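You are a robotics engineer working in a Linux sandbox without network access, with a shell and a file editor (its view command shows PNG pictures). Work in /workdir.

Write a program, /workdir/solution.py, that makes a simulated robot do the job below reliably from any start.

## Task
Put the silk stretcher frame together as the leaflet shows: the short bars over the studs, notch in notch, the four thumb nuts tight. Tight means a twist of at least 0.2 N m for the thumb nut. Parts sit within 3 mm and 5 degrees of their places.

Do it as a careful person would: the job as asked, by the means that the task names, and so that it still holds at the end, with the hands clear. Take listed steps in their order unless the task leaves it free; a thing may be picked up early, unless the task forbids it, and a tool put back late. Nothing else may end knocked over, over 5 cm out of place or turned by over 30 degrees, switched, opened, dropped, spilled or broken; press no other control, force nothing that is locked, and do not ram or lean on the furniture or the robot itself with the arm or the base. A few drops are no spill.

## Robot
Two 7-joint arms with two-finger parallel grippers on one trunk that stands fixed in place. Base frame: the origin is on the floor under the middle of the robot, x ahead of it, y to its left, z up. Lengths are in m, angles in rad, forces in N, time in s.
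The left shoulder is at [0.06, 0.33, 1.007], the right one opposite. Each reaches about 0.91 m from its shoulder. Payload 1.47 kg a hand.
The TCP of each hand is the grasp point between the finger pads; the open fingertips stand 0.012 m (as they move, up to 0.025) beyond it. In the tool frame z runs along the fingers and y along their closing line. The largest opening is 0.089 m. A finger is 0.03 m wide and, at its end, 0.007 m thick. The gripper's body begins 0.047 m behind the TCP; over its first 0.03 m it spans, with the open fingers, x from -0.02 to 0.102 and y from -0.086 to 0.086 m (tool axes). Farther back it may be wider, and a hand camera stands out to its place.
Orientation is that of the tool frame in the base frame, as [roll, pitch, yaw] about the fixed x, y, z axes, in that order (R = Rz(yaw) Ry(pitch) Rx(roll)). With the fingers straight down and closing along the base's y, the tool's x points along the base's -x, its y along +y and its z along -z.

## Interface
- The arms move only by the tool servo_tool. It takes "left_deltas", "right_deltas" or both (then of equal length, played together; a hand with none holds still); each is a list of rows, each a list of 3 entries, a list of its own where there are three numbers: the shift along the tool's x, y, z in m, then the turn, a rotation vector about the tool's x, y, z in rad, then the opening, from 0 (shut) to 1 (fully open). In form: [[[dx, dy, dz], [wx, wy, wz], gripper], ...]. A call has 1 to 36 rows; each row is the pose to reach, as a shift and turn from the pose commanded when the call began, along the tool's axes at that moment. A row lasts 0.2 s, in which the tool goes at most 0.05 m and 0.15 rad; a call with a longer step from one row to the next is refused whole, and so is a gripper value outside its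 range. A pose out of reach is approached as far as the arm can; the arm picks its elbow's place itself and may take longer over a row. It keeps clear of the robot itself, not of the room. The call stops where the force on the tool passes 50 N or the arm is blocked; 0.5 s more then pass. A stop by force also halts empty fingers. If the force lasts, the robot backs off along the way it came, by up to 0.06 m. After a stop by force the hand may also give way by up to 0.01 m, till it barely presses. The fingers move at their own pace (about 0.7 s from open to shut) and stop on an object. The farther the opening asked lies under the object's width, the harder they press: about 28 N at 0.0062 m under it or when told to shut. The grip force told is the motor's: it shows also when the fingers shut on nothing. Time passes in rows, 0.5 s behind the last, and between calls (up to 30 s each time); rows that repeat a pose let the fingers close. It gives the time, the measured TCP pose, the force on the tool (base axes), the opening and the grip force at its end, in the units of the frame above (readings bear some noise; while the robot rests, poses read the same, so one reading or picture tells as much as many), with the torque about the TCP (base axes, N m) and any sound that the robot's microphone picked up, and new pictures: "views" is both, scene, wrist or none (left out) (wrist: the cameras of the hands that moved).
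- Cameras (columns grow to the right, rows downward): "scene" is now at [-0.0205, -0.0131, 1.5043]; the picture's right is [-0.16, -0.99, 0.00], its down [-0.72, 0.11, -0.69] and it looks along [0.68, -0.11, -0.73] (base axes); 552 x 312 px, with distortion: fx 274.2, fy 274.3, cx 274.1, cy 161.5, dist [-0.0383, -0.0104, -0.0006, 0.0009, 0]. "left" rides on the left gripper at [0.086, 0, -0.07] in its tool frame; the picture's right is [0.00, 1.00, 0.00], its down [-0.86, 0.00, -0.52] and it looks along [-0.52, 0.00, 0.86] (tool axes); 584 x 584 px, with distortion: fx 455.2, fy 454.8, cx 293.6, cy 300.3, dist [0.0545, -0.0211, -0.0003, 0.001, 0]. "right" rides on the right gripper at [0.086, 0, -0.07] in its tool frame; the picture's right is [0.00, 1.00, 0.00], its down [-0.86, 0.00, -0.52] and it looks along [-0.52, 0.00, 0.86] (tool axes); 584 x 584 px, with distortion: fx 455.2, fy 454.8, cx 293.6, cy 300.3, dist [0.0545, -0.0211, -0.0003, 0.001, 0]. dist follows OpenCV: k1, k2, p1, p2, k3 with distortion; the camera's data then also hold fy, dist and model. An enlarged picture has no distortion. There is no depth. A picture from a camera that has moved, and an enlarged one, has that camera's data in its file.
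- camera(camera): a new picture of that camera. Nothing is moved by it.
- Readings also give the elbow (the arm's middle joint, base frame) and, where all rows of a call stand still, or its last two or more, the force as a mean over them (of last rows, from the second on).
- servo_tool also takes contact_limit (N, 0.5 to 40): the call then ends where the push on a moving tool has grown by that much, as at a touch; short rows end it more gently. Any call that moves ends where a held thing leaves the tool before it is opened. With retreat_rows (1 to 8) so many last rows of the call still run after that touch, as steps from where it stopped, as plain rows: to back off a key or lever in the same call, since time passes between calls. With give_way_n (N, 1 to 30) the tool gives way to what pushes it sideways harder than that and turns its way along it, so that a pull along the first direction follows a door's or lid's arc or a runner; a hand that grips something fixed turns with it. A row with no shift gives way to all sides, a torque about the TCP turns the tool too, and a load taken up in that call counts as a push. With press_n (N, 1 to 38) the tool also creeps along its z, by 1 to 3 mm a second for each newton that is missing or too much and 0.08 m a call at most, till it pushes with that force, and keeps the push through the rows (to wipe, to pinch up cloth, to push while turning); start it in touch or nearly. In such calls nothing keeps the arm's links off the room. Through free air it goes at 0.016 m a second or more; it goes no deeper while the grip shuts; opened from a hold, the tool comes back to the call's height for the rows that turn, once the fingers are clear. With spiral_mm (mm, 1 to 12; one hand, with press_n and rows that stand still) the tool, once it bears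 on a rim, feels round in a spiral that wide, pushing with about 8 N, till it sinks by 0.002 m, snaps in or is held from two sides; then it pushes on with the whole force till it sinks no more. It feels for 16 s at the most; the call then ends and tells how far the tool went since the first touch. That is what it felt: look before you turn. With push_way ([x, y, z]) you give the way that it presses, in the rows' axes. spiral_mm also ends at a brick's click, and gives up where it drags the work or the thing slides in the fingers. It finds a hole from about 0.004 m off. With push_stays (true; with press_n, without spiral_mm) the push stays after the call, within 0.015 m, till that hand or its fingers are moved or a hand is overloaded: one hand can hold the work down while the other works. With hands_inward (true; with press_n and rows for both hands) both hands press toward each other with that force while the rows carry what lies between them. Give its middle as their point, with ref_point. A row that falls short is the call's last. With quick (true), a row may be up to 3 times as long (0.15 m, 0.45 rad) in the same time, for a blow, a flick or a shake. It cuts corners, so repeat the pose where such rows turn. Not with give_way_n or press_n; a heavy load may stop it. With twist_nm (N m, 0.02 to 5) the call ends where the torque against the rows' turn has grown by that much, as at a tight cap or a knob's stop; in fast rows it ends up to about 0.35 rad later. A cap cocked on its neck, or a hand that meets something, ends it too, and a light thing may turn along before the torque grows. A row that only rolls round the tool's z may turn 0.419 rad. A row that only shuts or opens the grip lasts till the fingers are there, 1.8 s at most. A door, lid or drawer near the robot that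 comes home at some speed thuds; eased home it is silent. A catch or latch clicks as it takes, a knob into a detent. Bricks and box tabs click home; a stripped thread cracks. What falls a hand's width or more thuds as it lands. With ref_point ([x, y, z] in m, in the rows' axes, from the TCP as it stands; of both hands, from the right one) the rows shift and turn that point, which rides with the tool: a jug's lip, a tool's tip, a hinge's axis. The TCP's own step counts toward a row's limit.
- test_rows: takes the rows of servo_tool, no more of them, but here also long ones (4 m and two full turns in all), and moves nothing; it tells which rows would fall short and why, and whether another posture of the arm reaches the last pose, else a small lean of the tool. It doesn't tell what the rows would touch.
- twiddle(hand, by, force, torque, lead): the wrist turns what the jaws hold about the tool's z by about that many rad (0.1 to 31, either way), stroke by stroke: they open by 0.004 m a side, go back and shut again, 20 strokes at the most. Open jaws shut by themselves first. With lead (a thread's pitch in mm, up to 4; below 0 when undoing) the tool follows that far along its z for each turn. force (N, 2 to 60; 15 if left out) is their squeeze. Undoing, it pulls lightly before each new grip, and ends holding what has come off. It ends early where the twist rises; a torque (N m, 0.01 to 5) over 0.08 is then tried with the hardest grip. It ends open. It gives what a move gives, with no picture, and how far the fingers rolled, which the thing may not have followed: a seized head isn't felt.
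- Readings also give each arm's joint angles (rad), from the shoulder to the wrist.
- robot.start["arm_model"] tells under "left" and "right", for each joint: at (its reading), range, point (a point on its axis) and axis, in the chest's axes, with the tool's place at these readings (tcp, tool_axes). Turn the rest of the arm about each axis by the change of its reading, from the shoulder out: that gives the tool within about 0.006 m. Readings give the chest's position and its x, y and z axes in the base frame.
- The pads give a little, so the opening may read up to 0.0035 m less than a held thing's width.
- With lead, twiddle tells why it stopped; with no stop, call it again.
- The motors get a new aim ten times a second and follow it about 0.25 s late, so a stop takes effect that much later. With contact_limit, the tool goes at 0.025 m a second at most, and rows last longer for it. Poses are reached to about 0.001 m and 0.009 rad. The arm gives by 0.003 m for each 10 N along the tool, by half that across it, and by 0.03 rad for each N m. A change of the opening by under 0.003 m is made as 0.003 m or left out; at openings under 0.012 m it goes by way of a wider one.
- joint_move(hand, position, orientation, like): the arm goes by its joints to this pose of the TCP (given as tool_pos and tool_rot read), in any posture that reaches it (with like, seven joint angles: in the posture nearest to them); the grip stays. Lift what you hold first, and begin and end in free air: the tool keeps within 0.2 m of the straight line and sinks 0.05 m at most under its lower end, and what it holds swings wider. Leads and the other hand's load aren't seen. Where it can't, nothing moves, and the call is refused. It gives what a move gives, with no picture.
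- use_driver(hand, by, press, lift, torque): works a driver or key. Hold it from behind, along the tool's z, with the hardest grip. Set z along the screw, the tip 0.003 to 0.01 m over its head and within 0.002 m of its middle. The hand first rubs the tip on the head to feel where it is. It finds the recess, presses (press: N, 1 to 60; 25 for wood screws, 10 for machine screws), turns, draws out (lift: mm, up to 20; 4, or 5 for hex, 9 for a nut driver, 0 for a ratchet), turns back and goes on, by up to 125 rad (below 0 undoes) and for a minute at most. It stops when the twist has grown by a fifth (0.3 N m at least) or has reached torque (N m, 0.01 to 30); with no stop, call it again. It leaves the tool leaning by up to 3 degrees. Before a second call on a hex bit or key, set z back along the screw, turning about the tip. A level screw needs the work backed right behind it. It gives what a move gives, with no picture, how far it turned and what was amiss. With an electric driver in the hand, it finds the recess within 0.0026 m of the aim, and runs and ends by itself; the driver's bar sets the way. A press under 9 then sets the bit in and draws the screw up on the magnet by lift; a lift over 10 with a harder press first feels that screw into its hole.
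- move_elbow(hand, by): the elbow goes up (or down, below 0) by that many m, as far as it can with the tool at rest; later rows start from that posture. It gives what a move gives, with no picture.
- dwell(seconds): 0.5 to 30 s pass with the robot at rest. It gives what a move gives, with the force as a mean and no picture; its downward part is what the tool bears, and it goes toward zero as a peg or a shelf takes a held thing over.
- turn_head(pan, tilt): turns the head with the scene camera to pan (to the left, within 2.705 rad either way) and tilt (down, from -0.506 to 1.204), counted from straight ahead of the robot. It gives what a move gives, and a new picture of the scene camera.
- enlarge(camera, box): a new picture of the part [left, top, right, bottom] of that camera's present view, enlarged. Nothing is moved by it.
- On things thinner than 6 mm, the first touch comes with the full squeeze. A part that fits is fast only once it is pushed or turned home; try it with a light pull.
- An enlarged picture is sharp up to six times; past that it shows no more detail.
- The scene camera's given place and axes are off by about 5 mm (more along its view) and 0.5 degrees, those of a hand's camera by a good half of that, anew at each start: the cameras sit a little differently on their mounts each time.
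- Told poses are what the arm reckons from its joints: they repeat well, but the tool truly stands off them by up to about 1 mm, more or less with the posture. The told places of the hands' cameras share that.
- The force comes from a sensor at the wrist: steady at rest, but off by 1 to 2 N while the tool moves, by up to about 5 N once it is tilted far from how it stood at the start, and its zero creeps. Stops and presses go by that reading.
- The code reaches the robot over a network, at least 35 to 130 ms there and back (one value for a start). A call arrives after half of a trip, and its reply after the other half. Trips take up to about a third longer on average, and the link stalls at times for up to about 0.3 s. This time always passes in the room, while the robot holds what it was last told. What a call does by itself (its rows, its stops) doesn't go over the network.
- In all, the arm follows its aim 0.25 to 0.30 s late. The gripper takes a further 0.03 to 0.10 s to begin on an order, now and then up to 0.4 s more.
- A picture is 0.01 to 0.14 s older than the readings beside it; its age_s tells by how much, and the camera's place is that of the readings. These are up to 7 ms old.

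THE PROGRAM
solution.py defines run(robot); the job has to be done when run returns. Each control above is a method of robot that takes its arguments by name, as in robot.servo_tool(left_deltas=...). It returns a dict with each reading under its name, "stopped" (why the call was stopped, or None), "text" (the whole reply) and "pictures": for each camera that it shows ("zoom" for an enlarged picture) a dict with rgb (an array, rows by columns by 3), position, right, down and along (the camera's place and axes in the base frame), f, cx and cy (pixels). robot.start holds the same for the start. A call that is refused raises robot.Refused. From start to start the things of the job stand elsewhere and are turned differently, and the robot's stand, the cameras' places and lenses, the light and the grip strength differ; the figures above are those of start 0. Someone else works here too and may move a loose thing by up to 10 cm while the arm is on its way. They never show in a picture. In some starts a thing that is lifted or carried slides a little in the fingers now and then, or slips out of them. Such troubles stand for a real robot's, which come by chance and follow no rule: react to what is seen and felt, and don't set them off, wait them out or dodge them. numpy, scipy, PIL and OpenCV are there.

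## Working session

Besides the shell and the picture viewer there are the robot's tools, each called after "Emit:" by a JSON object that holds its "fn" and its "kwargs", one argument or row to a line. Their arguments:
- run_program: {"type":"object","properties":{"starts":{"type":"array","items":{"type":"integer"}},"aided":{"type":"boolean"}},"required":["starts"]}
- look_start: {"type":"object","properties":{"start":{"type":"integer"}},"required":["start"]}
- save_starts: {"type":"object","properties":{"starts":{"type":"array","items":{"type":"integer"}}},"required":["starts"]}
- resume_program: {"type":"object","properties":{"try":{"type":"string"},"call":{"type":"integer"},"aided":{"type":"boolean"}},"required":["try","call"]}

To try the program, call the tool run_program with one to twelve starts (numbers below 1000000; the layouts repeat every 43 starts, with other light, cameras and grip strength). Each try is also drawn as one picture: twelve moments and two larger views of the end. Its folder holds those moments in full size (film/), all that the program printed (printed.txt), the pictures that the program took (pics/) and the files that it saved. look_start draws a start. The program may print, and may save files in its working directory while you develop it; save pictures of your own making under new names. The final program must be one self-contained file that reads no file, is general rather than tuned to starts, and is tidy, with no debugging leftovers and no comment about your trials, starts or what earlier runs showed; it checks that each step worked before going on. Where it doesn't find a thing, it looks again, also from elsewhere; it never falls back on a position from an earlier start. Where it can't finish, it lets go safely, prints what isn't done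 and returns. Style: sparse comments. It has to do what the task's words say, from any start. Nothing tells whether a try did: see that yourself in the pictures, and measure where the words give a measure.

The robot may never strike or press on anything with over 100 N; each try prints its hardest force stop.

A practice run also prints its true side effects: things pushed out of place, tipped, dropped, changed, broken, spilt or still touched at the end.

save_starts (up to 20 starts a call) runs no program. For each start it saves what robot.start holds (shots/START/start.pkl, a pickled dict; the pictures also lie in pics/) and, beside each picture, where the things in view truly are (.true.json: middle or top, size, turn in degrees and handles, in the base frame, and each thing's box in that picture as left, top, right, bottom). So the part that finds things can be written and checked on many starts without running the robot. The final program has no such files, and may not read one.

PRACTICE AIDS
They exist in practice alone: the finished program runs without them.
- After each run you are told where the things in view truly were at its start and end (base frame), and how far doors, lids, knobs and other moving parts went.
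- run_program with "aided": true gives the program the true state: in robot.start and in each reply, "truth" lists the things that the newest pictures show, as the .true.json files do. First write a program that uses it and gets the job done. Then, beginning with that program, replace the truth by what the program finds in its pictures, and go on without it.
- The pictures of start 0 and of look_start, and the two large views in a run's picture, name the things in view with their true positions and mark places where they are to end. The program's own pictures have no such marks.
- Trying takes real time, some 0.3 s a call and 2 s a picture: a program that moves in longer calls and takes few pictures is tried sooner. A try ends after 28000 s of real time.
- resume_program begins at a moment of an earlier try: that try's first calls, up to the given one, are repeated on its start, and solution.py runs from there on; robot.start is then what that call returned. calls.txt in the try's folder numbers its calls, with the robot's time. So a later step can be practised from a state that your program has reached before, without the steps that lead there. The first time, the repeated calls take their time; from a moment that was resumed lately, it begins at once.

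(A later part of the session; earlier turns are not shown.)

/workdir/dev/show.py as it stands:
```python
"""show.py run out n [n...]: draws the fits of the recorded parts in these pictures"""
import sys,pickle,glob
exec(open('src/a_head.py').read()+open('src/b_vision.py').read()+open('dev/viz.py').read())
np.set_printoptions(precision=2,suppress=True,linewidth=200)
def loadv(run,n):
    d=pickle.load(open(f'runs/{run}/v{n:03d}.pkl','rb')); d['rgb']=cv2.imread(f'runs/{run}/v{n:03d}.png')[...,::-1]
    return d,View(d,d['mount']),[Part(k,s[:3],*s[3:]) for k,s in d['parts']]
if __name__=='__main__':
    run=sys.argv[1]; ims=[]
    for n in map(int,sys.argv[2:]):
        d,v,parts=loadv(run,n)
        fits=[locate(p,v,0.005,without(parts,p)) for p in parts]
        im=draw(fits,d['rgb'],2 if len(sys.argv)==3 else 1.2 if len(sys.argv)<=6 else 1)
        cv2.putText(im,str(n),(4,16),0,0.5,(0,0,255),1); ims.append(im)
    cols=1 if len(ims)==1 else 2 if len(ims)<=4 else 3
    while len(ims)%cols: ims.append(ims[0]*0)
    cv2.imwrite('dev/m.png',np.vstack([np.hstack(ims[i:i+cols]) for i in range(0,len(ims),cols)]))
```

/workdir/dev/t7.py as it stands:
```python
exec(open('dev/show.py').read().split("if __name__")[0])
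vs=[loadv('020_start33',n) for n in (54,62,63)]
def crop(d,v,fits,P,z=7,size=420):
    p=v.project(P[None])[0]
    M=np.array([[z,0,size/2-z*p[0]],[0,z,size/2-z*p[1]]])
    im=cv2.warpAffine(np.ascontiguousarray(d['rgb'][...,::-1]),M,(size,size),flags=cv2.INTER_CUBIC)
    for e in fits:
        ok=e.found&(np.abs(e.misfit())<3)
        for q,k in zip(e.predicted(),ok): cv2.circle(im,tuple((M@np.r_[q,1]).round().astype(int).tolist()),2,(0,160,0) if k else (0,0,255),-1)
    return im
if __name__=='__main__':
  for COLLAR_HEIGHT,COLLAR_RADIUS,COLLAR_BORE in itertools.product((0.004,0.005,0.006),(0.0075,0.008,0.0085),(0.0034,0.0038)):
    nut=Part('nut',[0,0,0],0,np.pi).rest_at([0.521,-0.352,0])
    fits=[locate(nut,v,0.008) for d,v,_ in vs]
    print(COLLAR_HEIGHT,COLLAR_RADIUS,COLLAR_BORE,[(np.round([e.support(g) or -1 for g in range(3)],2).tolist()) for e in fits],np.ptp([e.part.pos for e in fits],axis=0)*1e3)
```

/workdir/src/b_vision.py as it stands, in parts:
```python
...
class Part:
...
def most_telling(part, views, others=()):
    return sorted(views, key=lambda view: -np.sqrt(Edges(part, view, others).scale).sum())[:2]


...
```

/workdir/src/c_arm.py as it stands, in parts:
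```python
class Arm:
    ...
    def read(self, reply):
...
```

```bash
cd /workdir && grep -E "pic|FAULT|survey" runs/024_start7/notes.txt | sed -n '/419.7/,/539.1/p' | cut -c1-30 | tr '\n' ';'; echo; grep -E "pic|FAULT|survey" runs/024_start1/notes.txt | sed -n '/417.1/,/492.8/p' | cut -c1-30 | tr '\n' ';'
cat > dev/t10.py <<'EOF'
exec(open('dev/t7.py').read().split("if __name__=='__main__':\n  for")[0])
def note(*a): pass
CASES=[('024_start8',range(20,24),'long',(525,-458,31),157),('024_start6',range(22,32),'short',(495,-122,23),-53),('024_start6',range(33,37),'short',(493,-106,23),-61),
       ('024_start7',None,'short',(503,-189,22),149),('024_start1',None,'short',(544,-346,14),-13)]
def pics(run,t0,t1):
    return [int(l.split()[-1][1:]) for l in open(f'runs/{run}/notes.txt') if ' pic ' in l and t0<float(l.split()[0])<=t1]
CASES[3]=('024_start7',pics('024_start7',423,497))+CASES[3][2:]
CASES[4]=('024_start1',pics('024_start1',420,493))+CASES[4][2:]
if __name__=='__main__':
  rows=[]
  for run,ns,kind,c,yaw in CASES:
    vs=[loadv(run,n) for n in ns]; c=np.array(c)/1e3
    part=Part(kind,c-[0,0,0.012],np.radians(yaw))
    top=most_telling(part,[v for _,v,_ in vs[:4]])
    rest=[v for _,v,_ in vs if v not in top]
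    top+=most_telling(part,rest)[:1]
    ims=[crop(d,v,[],c,1.3,440) for v in top for d,w,_ in vs if w is v]
    rows.append(np.hstack(ims))
  cv2.imwrite('dev/m.png',np.vstack([rows[0],rows[1],rows[3],rows[4]]))
EOF
python dev/t10.py
```

```text
 419.7 c204 FAULT short [ 495.; 433.5 c211 pic v059; 435.9 c213 pic v060; 445.4 c216 pic v061; 447.8 c218 pic v062; 447.8 c218 survey 4 7 l[565, ; 460.3 c220 pic v063; 462.8 c222 pic v064; 474.7 c226 pic v065; 482.0 c229 pic v066; 484.4 c231 pic v067; 496.5 c235 pic v068; 496.5 c235 survey 10 7 l[565,; 519.3 c239 pic v069; 521.8 c241 pic v070; 536.7 c245 pic v071; 539.1 c247 pic v072;
 417.1 c212 FAULT short [ 536.; 428.7 c219 pic v062; 430.9 c221 pic v063; 440.0 c224 pic v064; 442.3 c226 pic v065; 442.3 c226 survey 4 7 l[626, ; 454.1 c228 pic v066; 456.4 c230 pic v067; 467.8 c234 pic v068; 479.1 c239 pic v069; 481.4 c241 pic v070; 492.8 c245 pic v071;
```

View /workdir/dev/m.png

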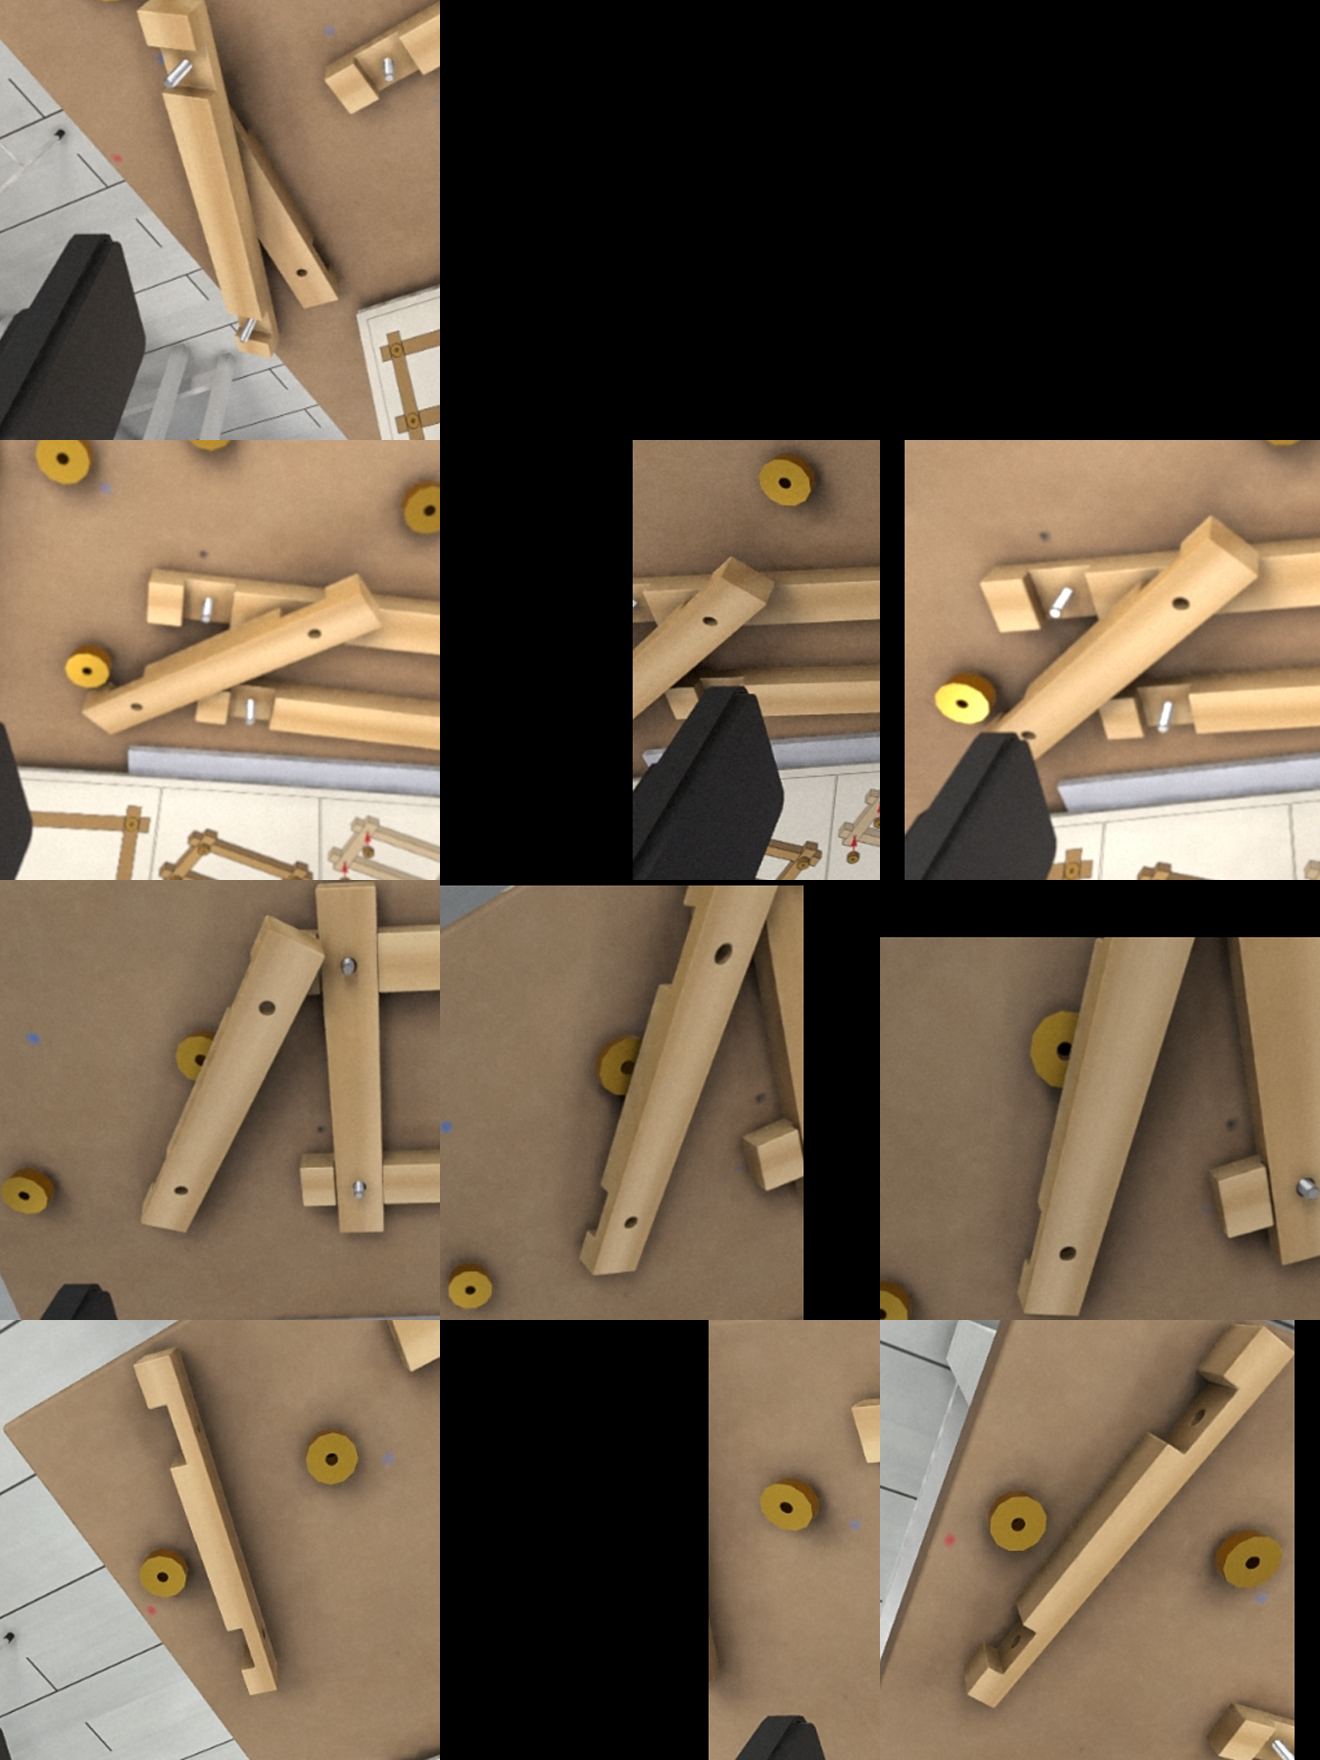

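```bash
cd /workdir && wc -l src/*.py && cat build.sh && cat src/a_head.py && cat src/b_vision.py
```

```text
   85 src/a_head.py
  594 src/b_vision.py
  159 src/c_arm.py
  209 src/d_plan.py
  624 src/e_job.py
  132 src/z_dev.py
 1803 total
#!/bin/bash
# build.sh [final | resume STATE.pkl [survey]]
cd /workdir
if [ "$1" = final ]; then cat src/[a-e]_*.py | grep -v '# DEV$' | sed 's/  # FINAL$//' > solution.py
else cat src/[a-e]_*.py src/z_dev.py | grep -v '# FINAL$' > solution.py; fi
if [ "$1" = resume ]; then python -c "
import base64,zlib,sys
print('_RESUME, _RESURVEY =', repr(base64.b64encode(zlib.compress(open('$2','rb').read()))), ',', bool('$3'))" >> solution.py; fi
python -m py_compile solution.py && wc -l solution.py
if [ "$1" = short ]; then echo "SKIP_TIGHTEN = True" >> solution.py; fi
"""Assembles the silk stretcher frame: two long bars, two short bars, four thumb nuts."""
import itertools
from collections import namedtuple

import cv2
import numpy as np
from scipy import ndimage
from scipy.optimize import linear_sum_assignment
from scipy.spatial.transform import Rotation

# Parts (m). A part's frame lies under its middle, with x along a bar.
HALF_LENGTH = {"long": 0.15, "short": 0.10, "nut": 0.0135}
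HEIGHT = {"long": 0.018, "short": 0.018, "nut": 0.015}
COUNT = {"long": 2, "short": 2, "nut": 4}
NAME = {"long": "long bar", "short": "short bar", "nut": "thumb nut"}
BARS = ("long", "short")
HALF_WIDTH = 0.014
HALF_NOTCH, EDGE_ROUNDING = 0.0145, 0.0002
STUD_AT, STUD_TOP, STUD_RADIUS = 0.115, 0.028, 0.003
HOLE_AT, HOLE_RADIUS = 0.065, 0.0038
NUT_RADIUS, NUT_BORE = 0.0132, 0.00325
COLLAR_RADIUS, COLLAR_HEIGHT, COLLAR_BORE = 0.008, 0.005, 0.0035
THREAD_START, THREAD_LEAD = 0.0235, 0.001 / (2 * np.pi)
TWIST_NEEDED, TWIST_WANTED = 0.24, 0.3

# Heights count from the bench top. Its rough height serves until each arm has measured it.
BENCH_HEIGHT = 0.9
TRAVEL = 0.078
# Where the hands look from, in two rounds: beyond the bench's edge, outward, height, wrist angle.
STATIONS = (((0.07, 0.3, 0.25, -2.6), (0.07, 0.11, 0.25, -2.6)),
            ((0.13, 0.02, 0.2, -2.3), (0.15, 0.22, 0.2, -2.6), (0.12, 0.44, 0.22, 2.6)))
BOARD_COLOUR = np.array([160.0, 125.0, 95.0], np.float32)

# Robot
FULL_OPENING, LOOK_OPENING, STROKE_OPENING = 0.089, 0.055, 0.038
TIP_LENGTH = 0.0253
WRIST_BACK, WRIST_ASIDE, ARM_LENGTH = 0.247, 0.076, 0.649
WRIST_RANGE, GREATEST_LEAN = 2.7, 1.15
CAMERA_AT = np.array([0.0863, 0.0, -0.07])
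# Corners of the hand in its own axes, and the ground that the closed fingers need beside a part.
HAND = np.array([(x, way * y, z) for way in (1, -1) for x, y, z in (
    (0.015, 0.03, 0.02), (-0.015, 0.03, 0.02), (0.02, 0.068, -0.04), (-0.02, 0.068, -0.04), (0.035, 0.051, -0.08),
    (-0.035, 0.051, -0.08), (-0.06, 0.025, -0.1), (0.108, 0.022, -0.055), (0.06, 0.022, -0.06), (0.0, 0.05, -0.16))])
FINGERS = np.array(list(itertools.product(np.linspace(-0.015, 0.015, 7), (-0.024, -0.019, -0.014, 0.014, 0.019, 0.024), [0.0])))
DOWN = np.diag([-1.0, 1.0, -1.0])
UP = np.array([0.0, 0.0, 1.0])


class Setback(Exception):
    """A step did not go as planned; the scene has to be looked at again."""


def turn(vector):
    return Rotation.from_rotvec(vector).as_matrix()


def rot_z(angle):
    return turn([0.0, 0.0, angle])


def wrap(angle, period=2 * np.pi):
    return (angle + period / 2) % period - period / 2


def heading(angle):
    return np.array([np.cos(angle), np.sin(angle), 0.0])


def tool_axes(yaw, lean=0.0):
    """Fingers down; the camera sits opposite `yaw`, and `lean` tips the hand about its closing line."""
    return rot_z(yaw) @ turn([0.0, lean, 0.0]) @ DOWN


def apart(one, other):
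    """Distance seen from above."""
    return np.linalg.norm(np.asarray(one)[..., :2] - np.asarray(other)[..., :2], axis=-1)


def nearest(points, point):
    return points[np.argmin(apart(points, point))]


def without(things, *unwanted):
    return [thing for thing in things if all(thing is not other for other in unwanted)]


X, Y, Z, YAW, PITCH, ROLL = range(6)
LIGHT, BRASS, WARM, WOOD = range(4)


class Part:
    def __init__(self, kind, pos, yaw=0.0, pitch=0.0, roll=0.0):
        self.kind, self.state = kind, np.array([*pos, yaw, pitch, roll], float)

    pos = property(lambda self: self.state[:3])
    yaw = property(lambda self: self.state[YAW])
    pitch = property(lambda self: self.state[PITCH])
    tilt = property(lambda self: np.arccos(self.axes()[2, 2]))
    middle = property(lambda self: self.point(0.0, 0.0, 0.01 if self.kind == "nut" else 0.009))

    def copy(self):
        return Part(self.kind, self.pos, *self.state[YAW:])

    def axes(self):
        (c, cp, cr), (s, sp, sr) = np.cos(self.state[YAW:]), np.sin(self.state[YAW:])
        return np.array([[c * cp, -s, c * sp], [s * cp, c, s * sp], [-sp, 0.0, cp]]) @ [[1, 0, 0], [0, cr, -sr], [0, sr, cr]]

    def point(self, along, across=0.0, up=0.0):
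        return self.pos + self.axes() @ [along, across, up]

    def heights(self):
        """Its lowest and its highest point, studs aside."""
        along, across, up = self.axes()[2]
        if self.kind == "nut":
            levels, radii = np.array([0.0, COLLAR_HEIGHT, HEIGHT["nut"]]), np.array([COLLAR_RADIUS, NUT_RADIUS, NUT_RADIUS])
            spread = radii * np.hypot(along, across)
        else:
            levels, spread = np.array([0.0, HEIGHT[self.kind]]), abs(along) * HALF_LENGTH[self.kind] + abs(across) * HALF_WIDTH
        return self.pos[2] + (up * levels - spread).min(), self.pos[2] + (up * levels + spread).max()

    def is_perched(self):
        """Whether it lies on something other than the bench."""
        low, high = self.heights()
        return low > 0.005 if self.kind == "nut" else high > HEIGHT[self.kind] + 0.006

    def put(self, middle, yaw, pitch):
        self.state[YAW:] = yaw, pitch, 0.0
        self.state[:3] += middle - self.middle
        return self

    def rest_at(self, point):
        """Moves it, turned as it is, so that it rests on the point."""
        self.state[:3] += np.asarray(point) - [*self.middle[:2], self.heights()[0]]
        return self

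    def square_to(self, yaw):
        """Takes out its roll, as fingers do that close across this yaw."""
        if self.kind != "nut":
            yaw += wrap(self.yaw - yaw, np.pi)
        up = self.axes()[:, 2]
        return self.put(self.middle, yaw, np.arctan2(up @ heading(yaw), up[2]))

    def settle(self):
        """Rounds a freely fitted pose to lying on a face, where it nearly does. A nut's pitch ends at or below 0."""
        if self.kind == "nut":
            up, face = self.axes()[:, 2], round(self.tilt / (np.pi / 2)) * np.pi / 2
            self.put(self.middle, np.arctan2(-up[1], -up[0]), -(face if abs(self.tilt - face) < 0.2 else self.tilt))
        elif not self.is_perched():
            self.put(self.middle, self.yaw, 0.0)
        return self if self.is_perched() else self.rest_at([*self.middle[:2], 0.0])

    def distance(self, points):
        """Signed distance of points from the footprint, seen from above."""
        local = (np.asarray(points)[..., :2] - self.middle[:2]) @ rot_z(self.yaw)[:2, :2]
        if self.kind == "nut":
            return np.linalg.norm(local, axis=-1) - HALF_LENGTH["nut"]
        over = np.abs(local) - [HALF_LENGTH[self.kind], HALF_WIDTH]
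        return np.linalg.norm(np.maximum(over, 0), axis=-1) + np.minimum(over.max(-1), 0)

    def joints(self):
        """Where a bar's two studs or holes are, at its foot."""
        along = STUD_AT if self.kind == "long" else HOLE_AT
        return np.array([self.point(along), self.point(-along)])

    def rim(self):
        """Points that cover the footprint's outline."""
        if self.kind == "nut":
            local = ring(HALF_LENGTH["nut"], 12)[:, :2]
        else:
            half = HALF_LENGTH[self.kind]
            local = np.array(list(itertools.product(np.arange(-half, half + 1e-6, 0.01), (-HALF_WIDTH, 0, HALF_WIDTH))))
        return self.middle[:2] + local @ rot_z(self.yaw)[:2, :2].T


def ring(radius, count):
    angle = np.arange(count) * 2 * np.pi / count
    return radius * np.c_[np.cos(angle), np.sin(angle), np.zeros(count)]


class View:
    """A picture with its camera. `mount` holds corrections to its place (3) and axes (3), and the bench height."""

    def __init__(self, picture, mount):
        self.told_eye = np.array(picture["position"], float)
        self.told_axes = Rotation.from_matrix(np.column_stack([picture[k] for k in ("right", "down", "along")])).as_matrix()
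        self.focal = np.array([picture["f"], picture.get("fy", picture["f"])])
        self.centre = np.array([picture["cx"], picture["cy"]])
        self.dist = np.array(picture.get("dist", np.zeros(5)), float)
        self.mount = mount
        rgb = cv2.GaussianBlur(np.asarray(picture["rgb"], np.float32), (0, 0), 0.7)
        red, green, blue = np.moveaxis(rgb, -1, 0)
        brown = (red > 1.08 * green) & (green > 1.05 * blue) & (green > 50) & (green < 1.75 * blue)
        if brown.mean() > 0.02:
            rgb *= BOARD_COLOUR / np.median(rgb[brown & (green <= np.percentile(green[brown], 80))], axis=0)
        red, green, blue = np.moveaxis(rgb, -1, 0)
        warm = 600 * (red - blue) / (red + green + blue + 30)
        self.layers = np.dstack([(red + green) / 2, 1.5 * (green - blue), warm, np.minimum(warm, 60)])
        black = ((rgb.max(-1) < 95) & (red - blue < 16)).astype(np.uint8)
        labels, _ = ndimage.label(cv2.morphologyEx(black, cv2.MORPH_OPEN, np.ones((5, 5))))
        fingers = np.isin(labels, np.setdiff1d(labels[-1], [0]))
        self.clear = 1 - cv2.dilate(fingers.astype(np.float32), np.ones((11, 11)))

    def camera(self):
        eye = self.told_eye + self.told_axes @ self.mount[:3] - self.mount[6] * UP
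        return eye, self.told_axes @ turn(self.mount[3:6])

    def project(self, points):
        eye, axes = self.camera()
        local = (points - eye) @ axes
        depth = np.maximum(local[..., 2], 1e-3)
        x, y = local[..., 0] / depth, local[..., 1] / depth
        k1, k2, p1, p2, k3 = self.dist
        r2 = np.minimum(x * x + y * y, 2.0)
        gain = 1 + r2 * (k1 + r2 * (k2 + r2 * k3))
        bent = np.stack([x * gain + 2 * p1 * x * y + p2 * (r2 + 2 * x * x),
                         y * gain + p1 * (r2 + 2 * y * y) + 2 * p2 * x * y], -1)
        return bent * self.focal + self.centre

    def sees(self, points, others=()):
        """Which points lie in the picture, behind neither a finger nor one of the other parts."""
        seen = sample(self.clear, self.project(points)) > 0.99
        eye = self.camera()[0]
        for other in others:
            top = other.heights()[1]
            for level in (top, top - 0.007, top - 0.014):
                ratio = (level - eye[2]) / (points[..., 2:] - eye[2])
                seen &= (points[..., 2] > level + 0.003) | (other.distance(eye + ratio * (points - eye)) > 0.002)
        return seen


def sample(image, pixels):
    """Bilinear samples at an array of (column, row); zero outside the image."""
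    flat = np.clip(pixels, -10, 1e4).astype(np.float32).reshape(-1, pixels.shape[-2], 2)
    return cv2.remap(image, flat, None, cv2.INTER_LINEAR).reshape(pixels.shape[:-1] + image.shape[2:])


def edge_rows(points, darker, group, layers=(LIGHT, WOOD), tangent=None):
    """Rows of: a point on an edge, the way from bright to dark, the tangent, the layers that show it and its group."""
    darker = np.broadcast_to(darker, points.shape)
    tangent = np.cross(UP, darker) if tangent is None else np.broadcast_to(tangent, points.shape)
    return np.c_[points, darker, tangent, np.tile([*layers, group], (len(points), 1))]


def bar_outline(kind, eye):
    """Edge rows of a bar seen from `eye`, in the bar's frame. Groups: two sides, two ends, two studs or holes."""
    def line(start, end, darker, group, count):
        points = np.linspace([*start, top], [*end, top], count)
        # A narrow strip of side face blurs into the top edge, so its lower edge is used then.
        strip = (eye - points) @ darker * top / max(eye[2], 0.03)
        points[(strip > 0) & (strip < 0.0015), 2] = 0.0
        return edge_rows(points, darker, group)

    top, half = HEIGHT[kind], HALF_WIDTH - EDGE_ROUNDING
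    for group, sign in enumerate((1, -1)):
        ahead, aside = np.array([sign, 0, 0]), np.array([0, sign, 0])
        end = sign * (HALF_LENGTH[kind] - EDGE_ROUNDING)
        yield line((-0.096, sign * half), (0.096, sign * half), aside, group, 49)
        yield line((end, -0.011), (end, 0.011), ahead, 2 + group, 12)
        if kind == "short":
            yield edge_rows(ring(HOLE_RADIUS, 20) + [sign * HOLE_AT, 0, top], -ring(1, 20), 4 + group, (LIGHT, LIGHT))
            continue
        for way in (1, -1):
            wall = sign * (STUD_AT - way * (HALF_NOTCH + EDGE_ROUNDING))
            yield edge_rows(np.linspace([wall, -0.011, top], [wall, 0.011, top], 8), way * ahead, 2 + group)
            yield line((sign * 0.133, way * half), (sign * 0.147, way * half), way * aside * sign, 2 + group, 6)
        foot = STUD_AT * ahead
        away = np.arctan2(*(foot - eye)[1::-1])
        for flank in (heading(away + np.pi / 2), heading(away - np.pi / 2)):
            shank = foot + STUD_RADIUS * flank + np.outer(np.linspace(0.021, 0.026, 5), UP)
            yield edge_rows(shank, -flank, 4 + group, (WARM, LIGHT), UP + heading(away))
        cap = np.array([heading(away + angle) for angle in np.linspace(-1.1, 1.1, 9)])
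        yield edge_rows(foot + STUD_RADIUS * cap + (STUD_TOP - 0.001) * UP, -cap, 4 + group, (WARM, LIGHT))


def nut_outline(eye, tilt):
    """Edge rows of a nut seen from `eye`, in the nut's frame. Groups: rim, bore, collar."""
    def silhouette(points, tangent, outward, group):
        """Those of the points that the nut's other step neither hides nor backs."""
        radius, low, high = steps[not group]
        ahead = (np.linspace(low, high, 8)[:, None, None] - points[:, 2:]) / (sight[2] + 1e-9)
        bare = apart(points + ahead * sight, (0, 0)).min(0) > radius + 0.0008
        normal = np.cross(np.broadcast_to(tangent, points.shape), sight)
        normal *= np.sign((normal * outward).sum(1, keepdims=True)) / (np.linalg.norm(normal, axis=1, keepdims=True) + 1e-9)
        return edge_rows(points, normal, group, (BRASS, BRASS), tangent)[bare]

    top, radial = HEIGHT["nut"], ring(1, 48)
    steps = (NUT_RADIUS, COLLAR_HEIGHT, top), (COLLAR_RADIUS, 0.0, COLLAR_HEIGHT - 0.001)
    sight = (eye - top / 2 * UP) / np.linalg.norm(eye - top / 2 * UP)
    near = radial @ sight > 0
    if abs(sight[2]) > 0.3:
        bore = ring(NUT_BORE, 20) + top * UP if sight[2] > 0 else ring(COLLAR_BORE, 20) + 0.0007 * UP
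        yield edge_rows(bore, -ring(1, 20), 1, (BRASS, LIGHT))
    if tilt < 0.3:
        yield edge_rows(NUT_RADIUS * radial + top * UP, radial, 0, (BRASS, LIGHT))
    elif tilt > np.pi - 0.3:
        yield edge_rows(NUT_RADIUS * radial + COLLAR_HEIGHT * UP, radial, 0, (BRASS, LIGHT))
        yield edge_rows(COLLAR_RADIUS * radial, radial, 2, (BRASS, LIGHT))[radial @ sight > 0.12]
< truncated lines 316-383 >
..., ...], spread of its prior)."""
    def shift(slots, amount):
        for array, index in slots:
            array[index] += amount

    def residuals():
        return np.concatenate([m.misfit()[m.found] for m in matches])

    prior = np.array([spread for _, spread in knobs]) ** -2.0
    moved = np.zeros(len(knobs))
    for _ in range(rounds):
        base = residuals()
        if len(base) < 6:
            return
        columns = []
        for slots, _ in knobs:
            shift(slots, 1e-5)
            columns.append((residuals() - base) / 1e-5)
            shift(slots, -1e-5)
        slope = np.array(columns)
        weight = 1 / (1 + (base / max(1.5, 1.5 * np.median(np.abs(base)))) ** 2)
        step = -np.linalg.solve((slope * weight) @ slope.T + np.diag(prior), (slope * weight) @ base + prior * moved)
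        moved += step
        for (slots, _), amount in zip(knobs, step):
            shift(slots, amount)


def search(part, view, reach, others=()):
    """Moves the part to the best of a grid of poses; `reach` maps a coordinate to (half range, step)."""
    edges = Edges(part, view, others)
    if len(edges.local) < 12:
        return
    slopes = []
    for index in reach:
        part.state[index] += 1e-5
        slopes.append((edges.predicted() - edges.pixels) / 1e-5)
        part.state[index] -= 1e-5
    grid = np.array(list(itertools.product(*[np.arange(-round(half / step), round(half / step) + 1) * step
                                             for half, step in reach.values()])))
    pixels = edges.pixels + np.tensordot(grid, np.array(slopes), 1)
    fall = edges.drop(pixels, np.maximum(0.0011 * edges.scale, 1.3))
    score = np.clip(fall, -10, 45) @ np.where(edges.group < 2, 1.0, 2.0)
    part.state[list(reach)] += grid[np.argmax(score)]


def locate(guess, view, reach=0.006, others=(), free=()):
    """Fits a part near `guess` to a view. Gives its Edges, whose part holds the fitted pose."""
    part = guess.copy()
    is_bar = part.kind != "nut"
    if reach:
        grid = {X: (reach, 0.0012), Y: (reach, 0.0012)}
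        if is_bar:
            grid[YAW] = (min(6 * reach, 0.06), 0.012)
        search(part, view, grid, others)
    knobs = [([(part.state, index)], 0.003 if index <= Z else 0.03) for index in (X, Y, *((YAW,) if is_bar else ()), *free)]
    for span in (0.002, 0.0012, 0.0008):
        edges = Edges(part, view, others).snap(span)
        adjust([edges], knobs, 2)
    if is_bar and edges.found[edges.group >= 2].sum() < 6:
        along = part.axes()[:, 0]
        part.state[:3] -= (part.pos - guess.pos) @ along * along
    return edges


class Grid:
    """The bench seen from above: rows run along x, columns along y."""
    STEP = 0.002
    xs, ys = np.arange(0.2, 0.9, STEP), np.arange(-0.75, 0.7, STEP)
    points = np.stack(np.meshgrid(xs, ys, indexing="ij"), -1)

    @classmethod
    def lookup(cls, field, points):
        cells = (np.asarray(points)[..., :2] - cls.points[0, 0]) / cls.STEP
        return ndimage.map_coordinates(field, np.moveaxis(cells, -1, 0), order=1, mode="nearest")

    @classmethod
    def depth(cls, mask):
        """How far each cell lies inside the mask (below 0: outside)."""
        return (ndimage.distance_transform_edt(mask) - ndimage.distance_transform_edt(~mask)) * cls.STEP

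    @classmethod
    def flatten(cls, view, level):
        """The view's layers on the plane at `level`, and how sharply each cell is seen (0 where it is not)."""
        points = np.dstack([cls.points, np.full(cls.points.shape[:2], level)])
        pixels = view.project(points)
        eye = view.camera()[0]
        sharpness = (eye[2] - level) / np.linalg.norm(points - eye, axis=-1) ** 3
        return sample(view.layers, pixels), sharpness * (sample(view.clear, pixels) > 0.99)

    @classmethod
    def mosaic(cls, views, level):
        layers, sharpness = zip(*[cls.flatten(view, level) for view in views])
        best = np.argmax(sharpness, axis=0)
        merged = np.take_along_axis(np.array(layers), best[None, ..., None], 0)[0]
        return merged * (np.max(sharpness, axis=0) > 0)[..., None]


class Board:
    """The bare brown strip of the bench that the parts lie on."""

    def __init__(self, views):
        votes = np.zeros((2,) + Grid.points.shape[:2])
        for view in views:
            layers, sharpness = Grid.flatten(view, 0.0)
            votes += [sharpness * (layers[..., WARM] > 60) * (layers[..., LIGHT] > 40), sharpness]
        labels, count = ndimage.label(ndimage.binary_opening(votes[0] > 0.4 * votes[1], iterations=3))
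        if not count:
            raise Setback("the bench is not in view")
        mask = ndimage.binary_fill_holes(labels == 1 + np.argmax(np.bincount(labels.ravel())[1:]))
        self.front = np.median(Grid.xs[np.argmax(mask, 0)[mask.any(0)]])
        right = np.percentile(Grid.ys[np.argmax(mask, 1)[mask.any(1)]], 30)
        behind = ~mask & (Grid.points[..., 0] > self.front + 0.2) & (Grid.points[..., 1] > right + 0.04)
        self.inside, self.free = Grid.depth(mask), -Grid.depth(behind)

    def margin(self, points):
        return Grid.lookup(self.inside, points).min(-1)

    def room(self, points):
        """Distance of the points from whatever stands behind the strip; the leaflet there leans back."""
        return Grid.lookup(self.free, points - points[..., 2:] * [0.3, 0.0, 0.0]).min(-1)


def peaks(score, floor, apart, limit):
    top = (score == ndimage.maximum_filter(score, apart)) & (score > floor)
    cells = np.argwhere(top)
    return cells[np.argsort(-score[top])[:limit]]


def bar_candidates(light, near):
    """Places where a bright ridge of a bar's width runs for 0.2 m."""
    rows, columns = light.shape
    size = int(np.hypot(rows, columns)) + 1
    best, best_yaw = np.zeros_like(light), np.zeros_like(light)
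    for degrees in range(0, 180, 3):
        warp = cv2.getRotationMatrix2D((columns / 2, rows / 2), degrees, 1.0)
        warp[:, 2] += [(size - columns) / 2, (size - rows) / 2]
        turned = cv2.warpAffine(light, warp, (size, size))
        inner = np.minimum(*(np.roll(cv2.blur(turned, (3, 5)), k, 0) for k in (3, -3)))
        outer = np.maximum(*(np.roll(cv2.blur(turned, (3, 3)), k, 0) for k in (10, -10)))
        ridge = np.clip(inner - outer, 0, 35)
        beyond = cv2.blur(ridge, (9, 1))
        score = cv2.blur(ridge, (99, 1)) - 0.1 * (np.roll(beyond, 56, 1) + np.roll(beyond, -56, 1))
        score = cv2.warpAffine(score, warp, (columns, rows), flags=cv2.INTER_LINEAR | cv2.WARP_INVERSE_MAP)
        best_yaw[score > best] = np.pi / 2 - np.radians(degrees)
        best = np.maximum(best, score)
    return [(np.array([*Grid.points[i, j], 0.0]), best_yaw[i, j]) for i, j in peaks(best * near, 14, 13, 14)]


def ring_mean(image, inner, outer):
    radius = np.hypot(*np.mgrid[-11:12, -11:12]) * Grid.STEP
    band = (radius >= inner) & (radius < outer)
    return cv2.filter2D(np.ascontiguousarray(image), -1, band / band.sum())


def disc_candidates(view, near):
    """Places of a yellow or glaring disc with a darker bore."""
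    layers, sharpness = Grid.flatten(view, HEIGHT["nut"])
    score = np.max([ring_mean(image, 0.005, 0.012) - np.maximum(ring_mean(image, 0.015, 0.021), ring_mean(image, 0, 0.0025))
                    for image in (layers[..., BRASS], layers[..., LIGHT])], axis=0)
    return [[*Grid.points[i, j], 0.0] for i, j in peaks(score * near * (sharpness > 0), 18, 9, 14)]


def brassiness(view, level):
    """How deep the yellow is within a nut's size of each place: about 0.75 for brass, under 0.5 for wood."""
    layers, sharpness = Grid.flatten(view, level)
    return ring_mean(layers[..., BRASS] / (layers[..., LIGHT] + 20) * (sharpness > 0), 0.003, 0.013)


def credibility(edges):
    """0 to 1: how well the fit shows a part of just this kind."""
    seen = [share for share in map(edges.support, range(6)) if share is not None]
    least, usual = (2, 2) if edges.part.kind == "nut" else (3, 6)
    if len(seen) < least:
        return 0.0
    return float(np.mean(seen) * min(1.0, 0.3 + 1.5 * min(seen)) * min(1.0, len(seen) / usual) ** 0.25)


def borne_out(edges):
    """Whether an expected part is there, judged by what is in view of it."""
    groups = ((0,), (1, 2)) if edges.part.kind == "nut" else ((0, 1), (2, 3, 4, 5))
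    seen = [share for share in (edges.support(*group) for group in groups) if share is not None]
    return bool(seen) and min(seen) > 0.55


def most_telling(part, views, others=()):
    return sorted(views, key=lambda view: -np.sqrt(Edges(part, view, others).scale).sum())[:2]


def best_fit(guess, views, reach, others=(), free=()):
    return max((locate(guess, view, reach, others, free) for view in most_telling(guess, views, others)), key=credibility)


def fit_freely(part, views, others=()):
    """Fits the whole pose of a part to several views at once. Gives how credible it is in each."""
    turns = (PITCH, ROLL) if part.kind == "nut" else (YAW, PITCH, ROLL)
    knobs = [([(part.state, index)], 0.005 if index <= Z else 0.1) for index in (X, Y, Z, *turns)]
    for span in (0.003, 0.002, 0.0012, 0.0008):
        matches = [Edges(part, view, others).snap(span) for view in views]
        adjust(matches, knobs, 2)
    return [credibility(edges) for edges in matches]


def credible(fits):
    """The fits that show a part, the best first."""
    return sorted((edges for edges in fits if credibility(edges) > 0.72), key=lambda edges: -credibility(edges) - 1e-5 * edges.scale.mean())


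def bar_fits(views, board, others=(), level=0.0, pitches=(0.0,)):
    light = np.ascontiguousarray(Grid.mosaic(views, level + HEIGHT["long"])[..., LIGHT])
    return credible([best_fit(Part(kind, pos + level * UP, yaw, pitch), views, 0.006, others, (Z, PITCH))
                     for pos, yaw in bar_candidates(light, board.inside > -0.02) for kind in BARS for pitch in pitches])


def upright_nut_fits(views, board):
    return credible([locate(Part("nut", pos), view, 0.003) for view in views for pos in disc_candidates(view, board.inside > -0.006)])


def admit(parts, part):
    """Adds the part to the list, unless it is there already or its kind is complete."""
    def coincides(other):
        if "nut" in (part.kind, other.kind):
            return part.kind == other.kind and apart(part.middle, other.middle) < 0.014
        return other.distance(part.pos) < 0.004 and abs(wrap(part.yaw - other.yaw, np.pi)) < 0.3 and abs(part.pos[2] - other.pos[2]) < 0.012

    if lacks(parts, part.kind) and not any(map(coincides, parts)):
        parts.append(part)


def lacks(parts, *kinds):
    return any(sum(part.kind == kind for part in parts) < COUNT[kind] for kind in kinds)


def flat_parts(views, board):
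    """The parts that lie upright on the bench; this much can be told before the cameras are calibrated."""
    parts = []
    for edges in bar_fits(views, board) + upright_nut_fits(views, board):
        admit(parts, locate(Part(edges.part.kind, edges.part.pos * [1, 1, 0], edges.part.yaw), edges.view, 0.004).part)
    return parts


def still_there(part, views, others):
    edges = best_fit(part, views, 0.008, others)
    if borne_out(edges) and credibility(edges) > 0.6:
        part.state[:] = edges.part.state
        return True
    return False


def add_bars(parts, views, board):
    """Adds the missing bars to the list, wherever they lie flat or across other parts."""
    for level, pitches in ((0.0, (0.0,)), (0.012, (-0.1, 0.1)), (0.022, (0.0, -0.18, 0.18)), (0.034, (0.0, -0.28, 0.28))):
        if lacks(parts, *BARS):
            above = [part for part in parts if part.heights()[1] > level + 0.025]
            for edges in bar_fits(views, board, above, level, pitches):
                fit_freely(edges.part, most_telling(edges.part, views), above)
                admit(parts, edges.part.settle())


def nut_hints(views, board, parts):
    """Rough places that may show a nut other than the known ones, the likeliest first."""
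    def is_known(point, view):
        eye = view.camera()[0]
        return any(apart(eye + (point - eye) * (nut.middle[2] - eye[2]) / (point[2] - eye[2]), nut.middle) < 0.016
                   for nut in parts if nut.kind == "nut")

    hints = [(credibility(edges), edges.part.middle, edges.view) for edges in upright_nut_fits(views, board)]
    for view in views:
        brass = brassiness(view, 0.012) * (board.inside > -0.025)
        hints += [(brass[i, j], np.array([*Grid.points[i, j], 0.012]), view) for i, j in peaks(brass, 0.48, 9, 6)]
    points = []
    for _, point, view in sorted(hints, key=lambda hint: -hint[0]):
        if not is_known(point, view) and all(apart(point, other) > 0.02 for other in points):
            points.append(point)
    return points


def make_out_nut(hint, views, parts):
    """The nut that close views show near the hint, however it lies; None if there is none."""
    attitudes = [(0.0, 0.0), (0.0, -np.pi), *itertools.product(np.arange(12) * np.pi / 6, (-0.8, -np.pi / 2, -2.35))]
    near = apart(Grid.points, hint) < 0.03
    for nut in (part for part in parts if part.kind == "nut"):
        near &= apart(Grid.points, nut.middle) > 0.02
    best, best_score = None, 0.55
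    for level in (0.0, 0.012, 0.024):
        brass, view = max(((brassiness(view, level + 0.011) * near, view) for view in views), key=lambda pair: pair[0].max())
        spot = Grid.points[np.unravel_index(np.argmax(brass), brass.shape)] if brass.max() > 0.48 else hint
        for yaw, pitch in attitudes:
            nut = Part("nut", np.zeros(3), yaw, pitch).rest_at([*spot[:2], level])
            search(nut, view, {X: (0.006, 0.0012), Y: (0.006, 0.0012)}, parts)
            score = np.mean(fit_freely(nut, views, parts))
            if score > best_score and nut.heights()[0] > -0.004:
                best, best_score = nut, score
    note("made out", best and best.state * 1e3, best and best.tilt, best_score)  # DEV
    return best and best.settle()


def calibrate(parts, views):
    """Fits the views' common mount together with the parts. Gives the matches that it rests on."""
    mount = views[0].mount
    matches, knobs = [], [([(mount, index)], spread) for index, spread in enumerate([0.004] * 3 + [0.01] * 3 + [0.02])]
    for part in parts:
        fits = [locate(part, view, 0.012, without(parts, part), (Z, PITCH)) for view in views]
        fits = [edges for edges in fits if credibility(edges) > 0.55]
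        if fits:
            part.state[[X, Y]] = np.mean([edges.part.pos[:2] for edges in fits], axis=0)
            for edges in fits:
                edges.part = part
            matches += fits
            knobs += [([(part.state, index)], spread) for index, spread in ((X, 0.02), (Y, 0.02), (YAW, 0.1))]
    if matches:
        adjust(matches, knobs, 8)
        for span in (0.0012, 0.0008):
            matches = [Edges(edges.part, edges.view).snap(span) for edges in matches]
            adjust(matches, knobs, 3)
    return matches
```

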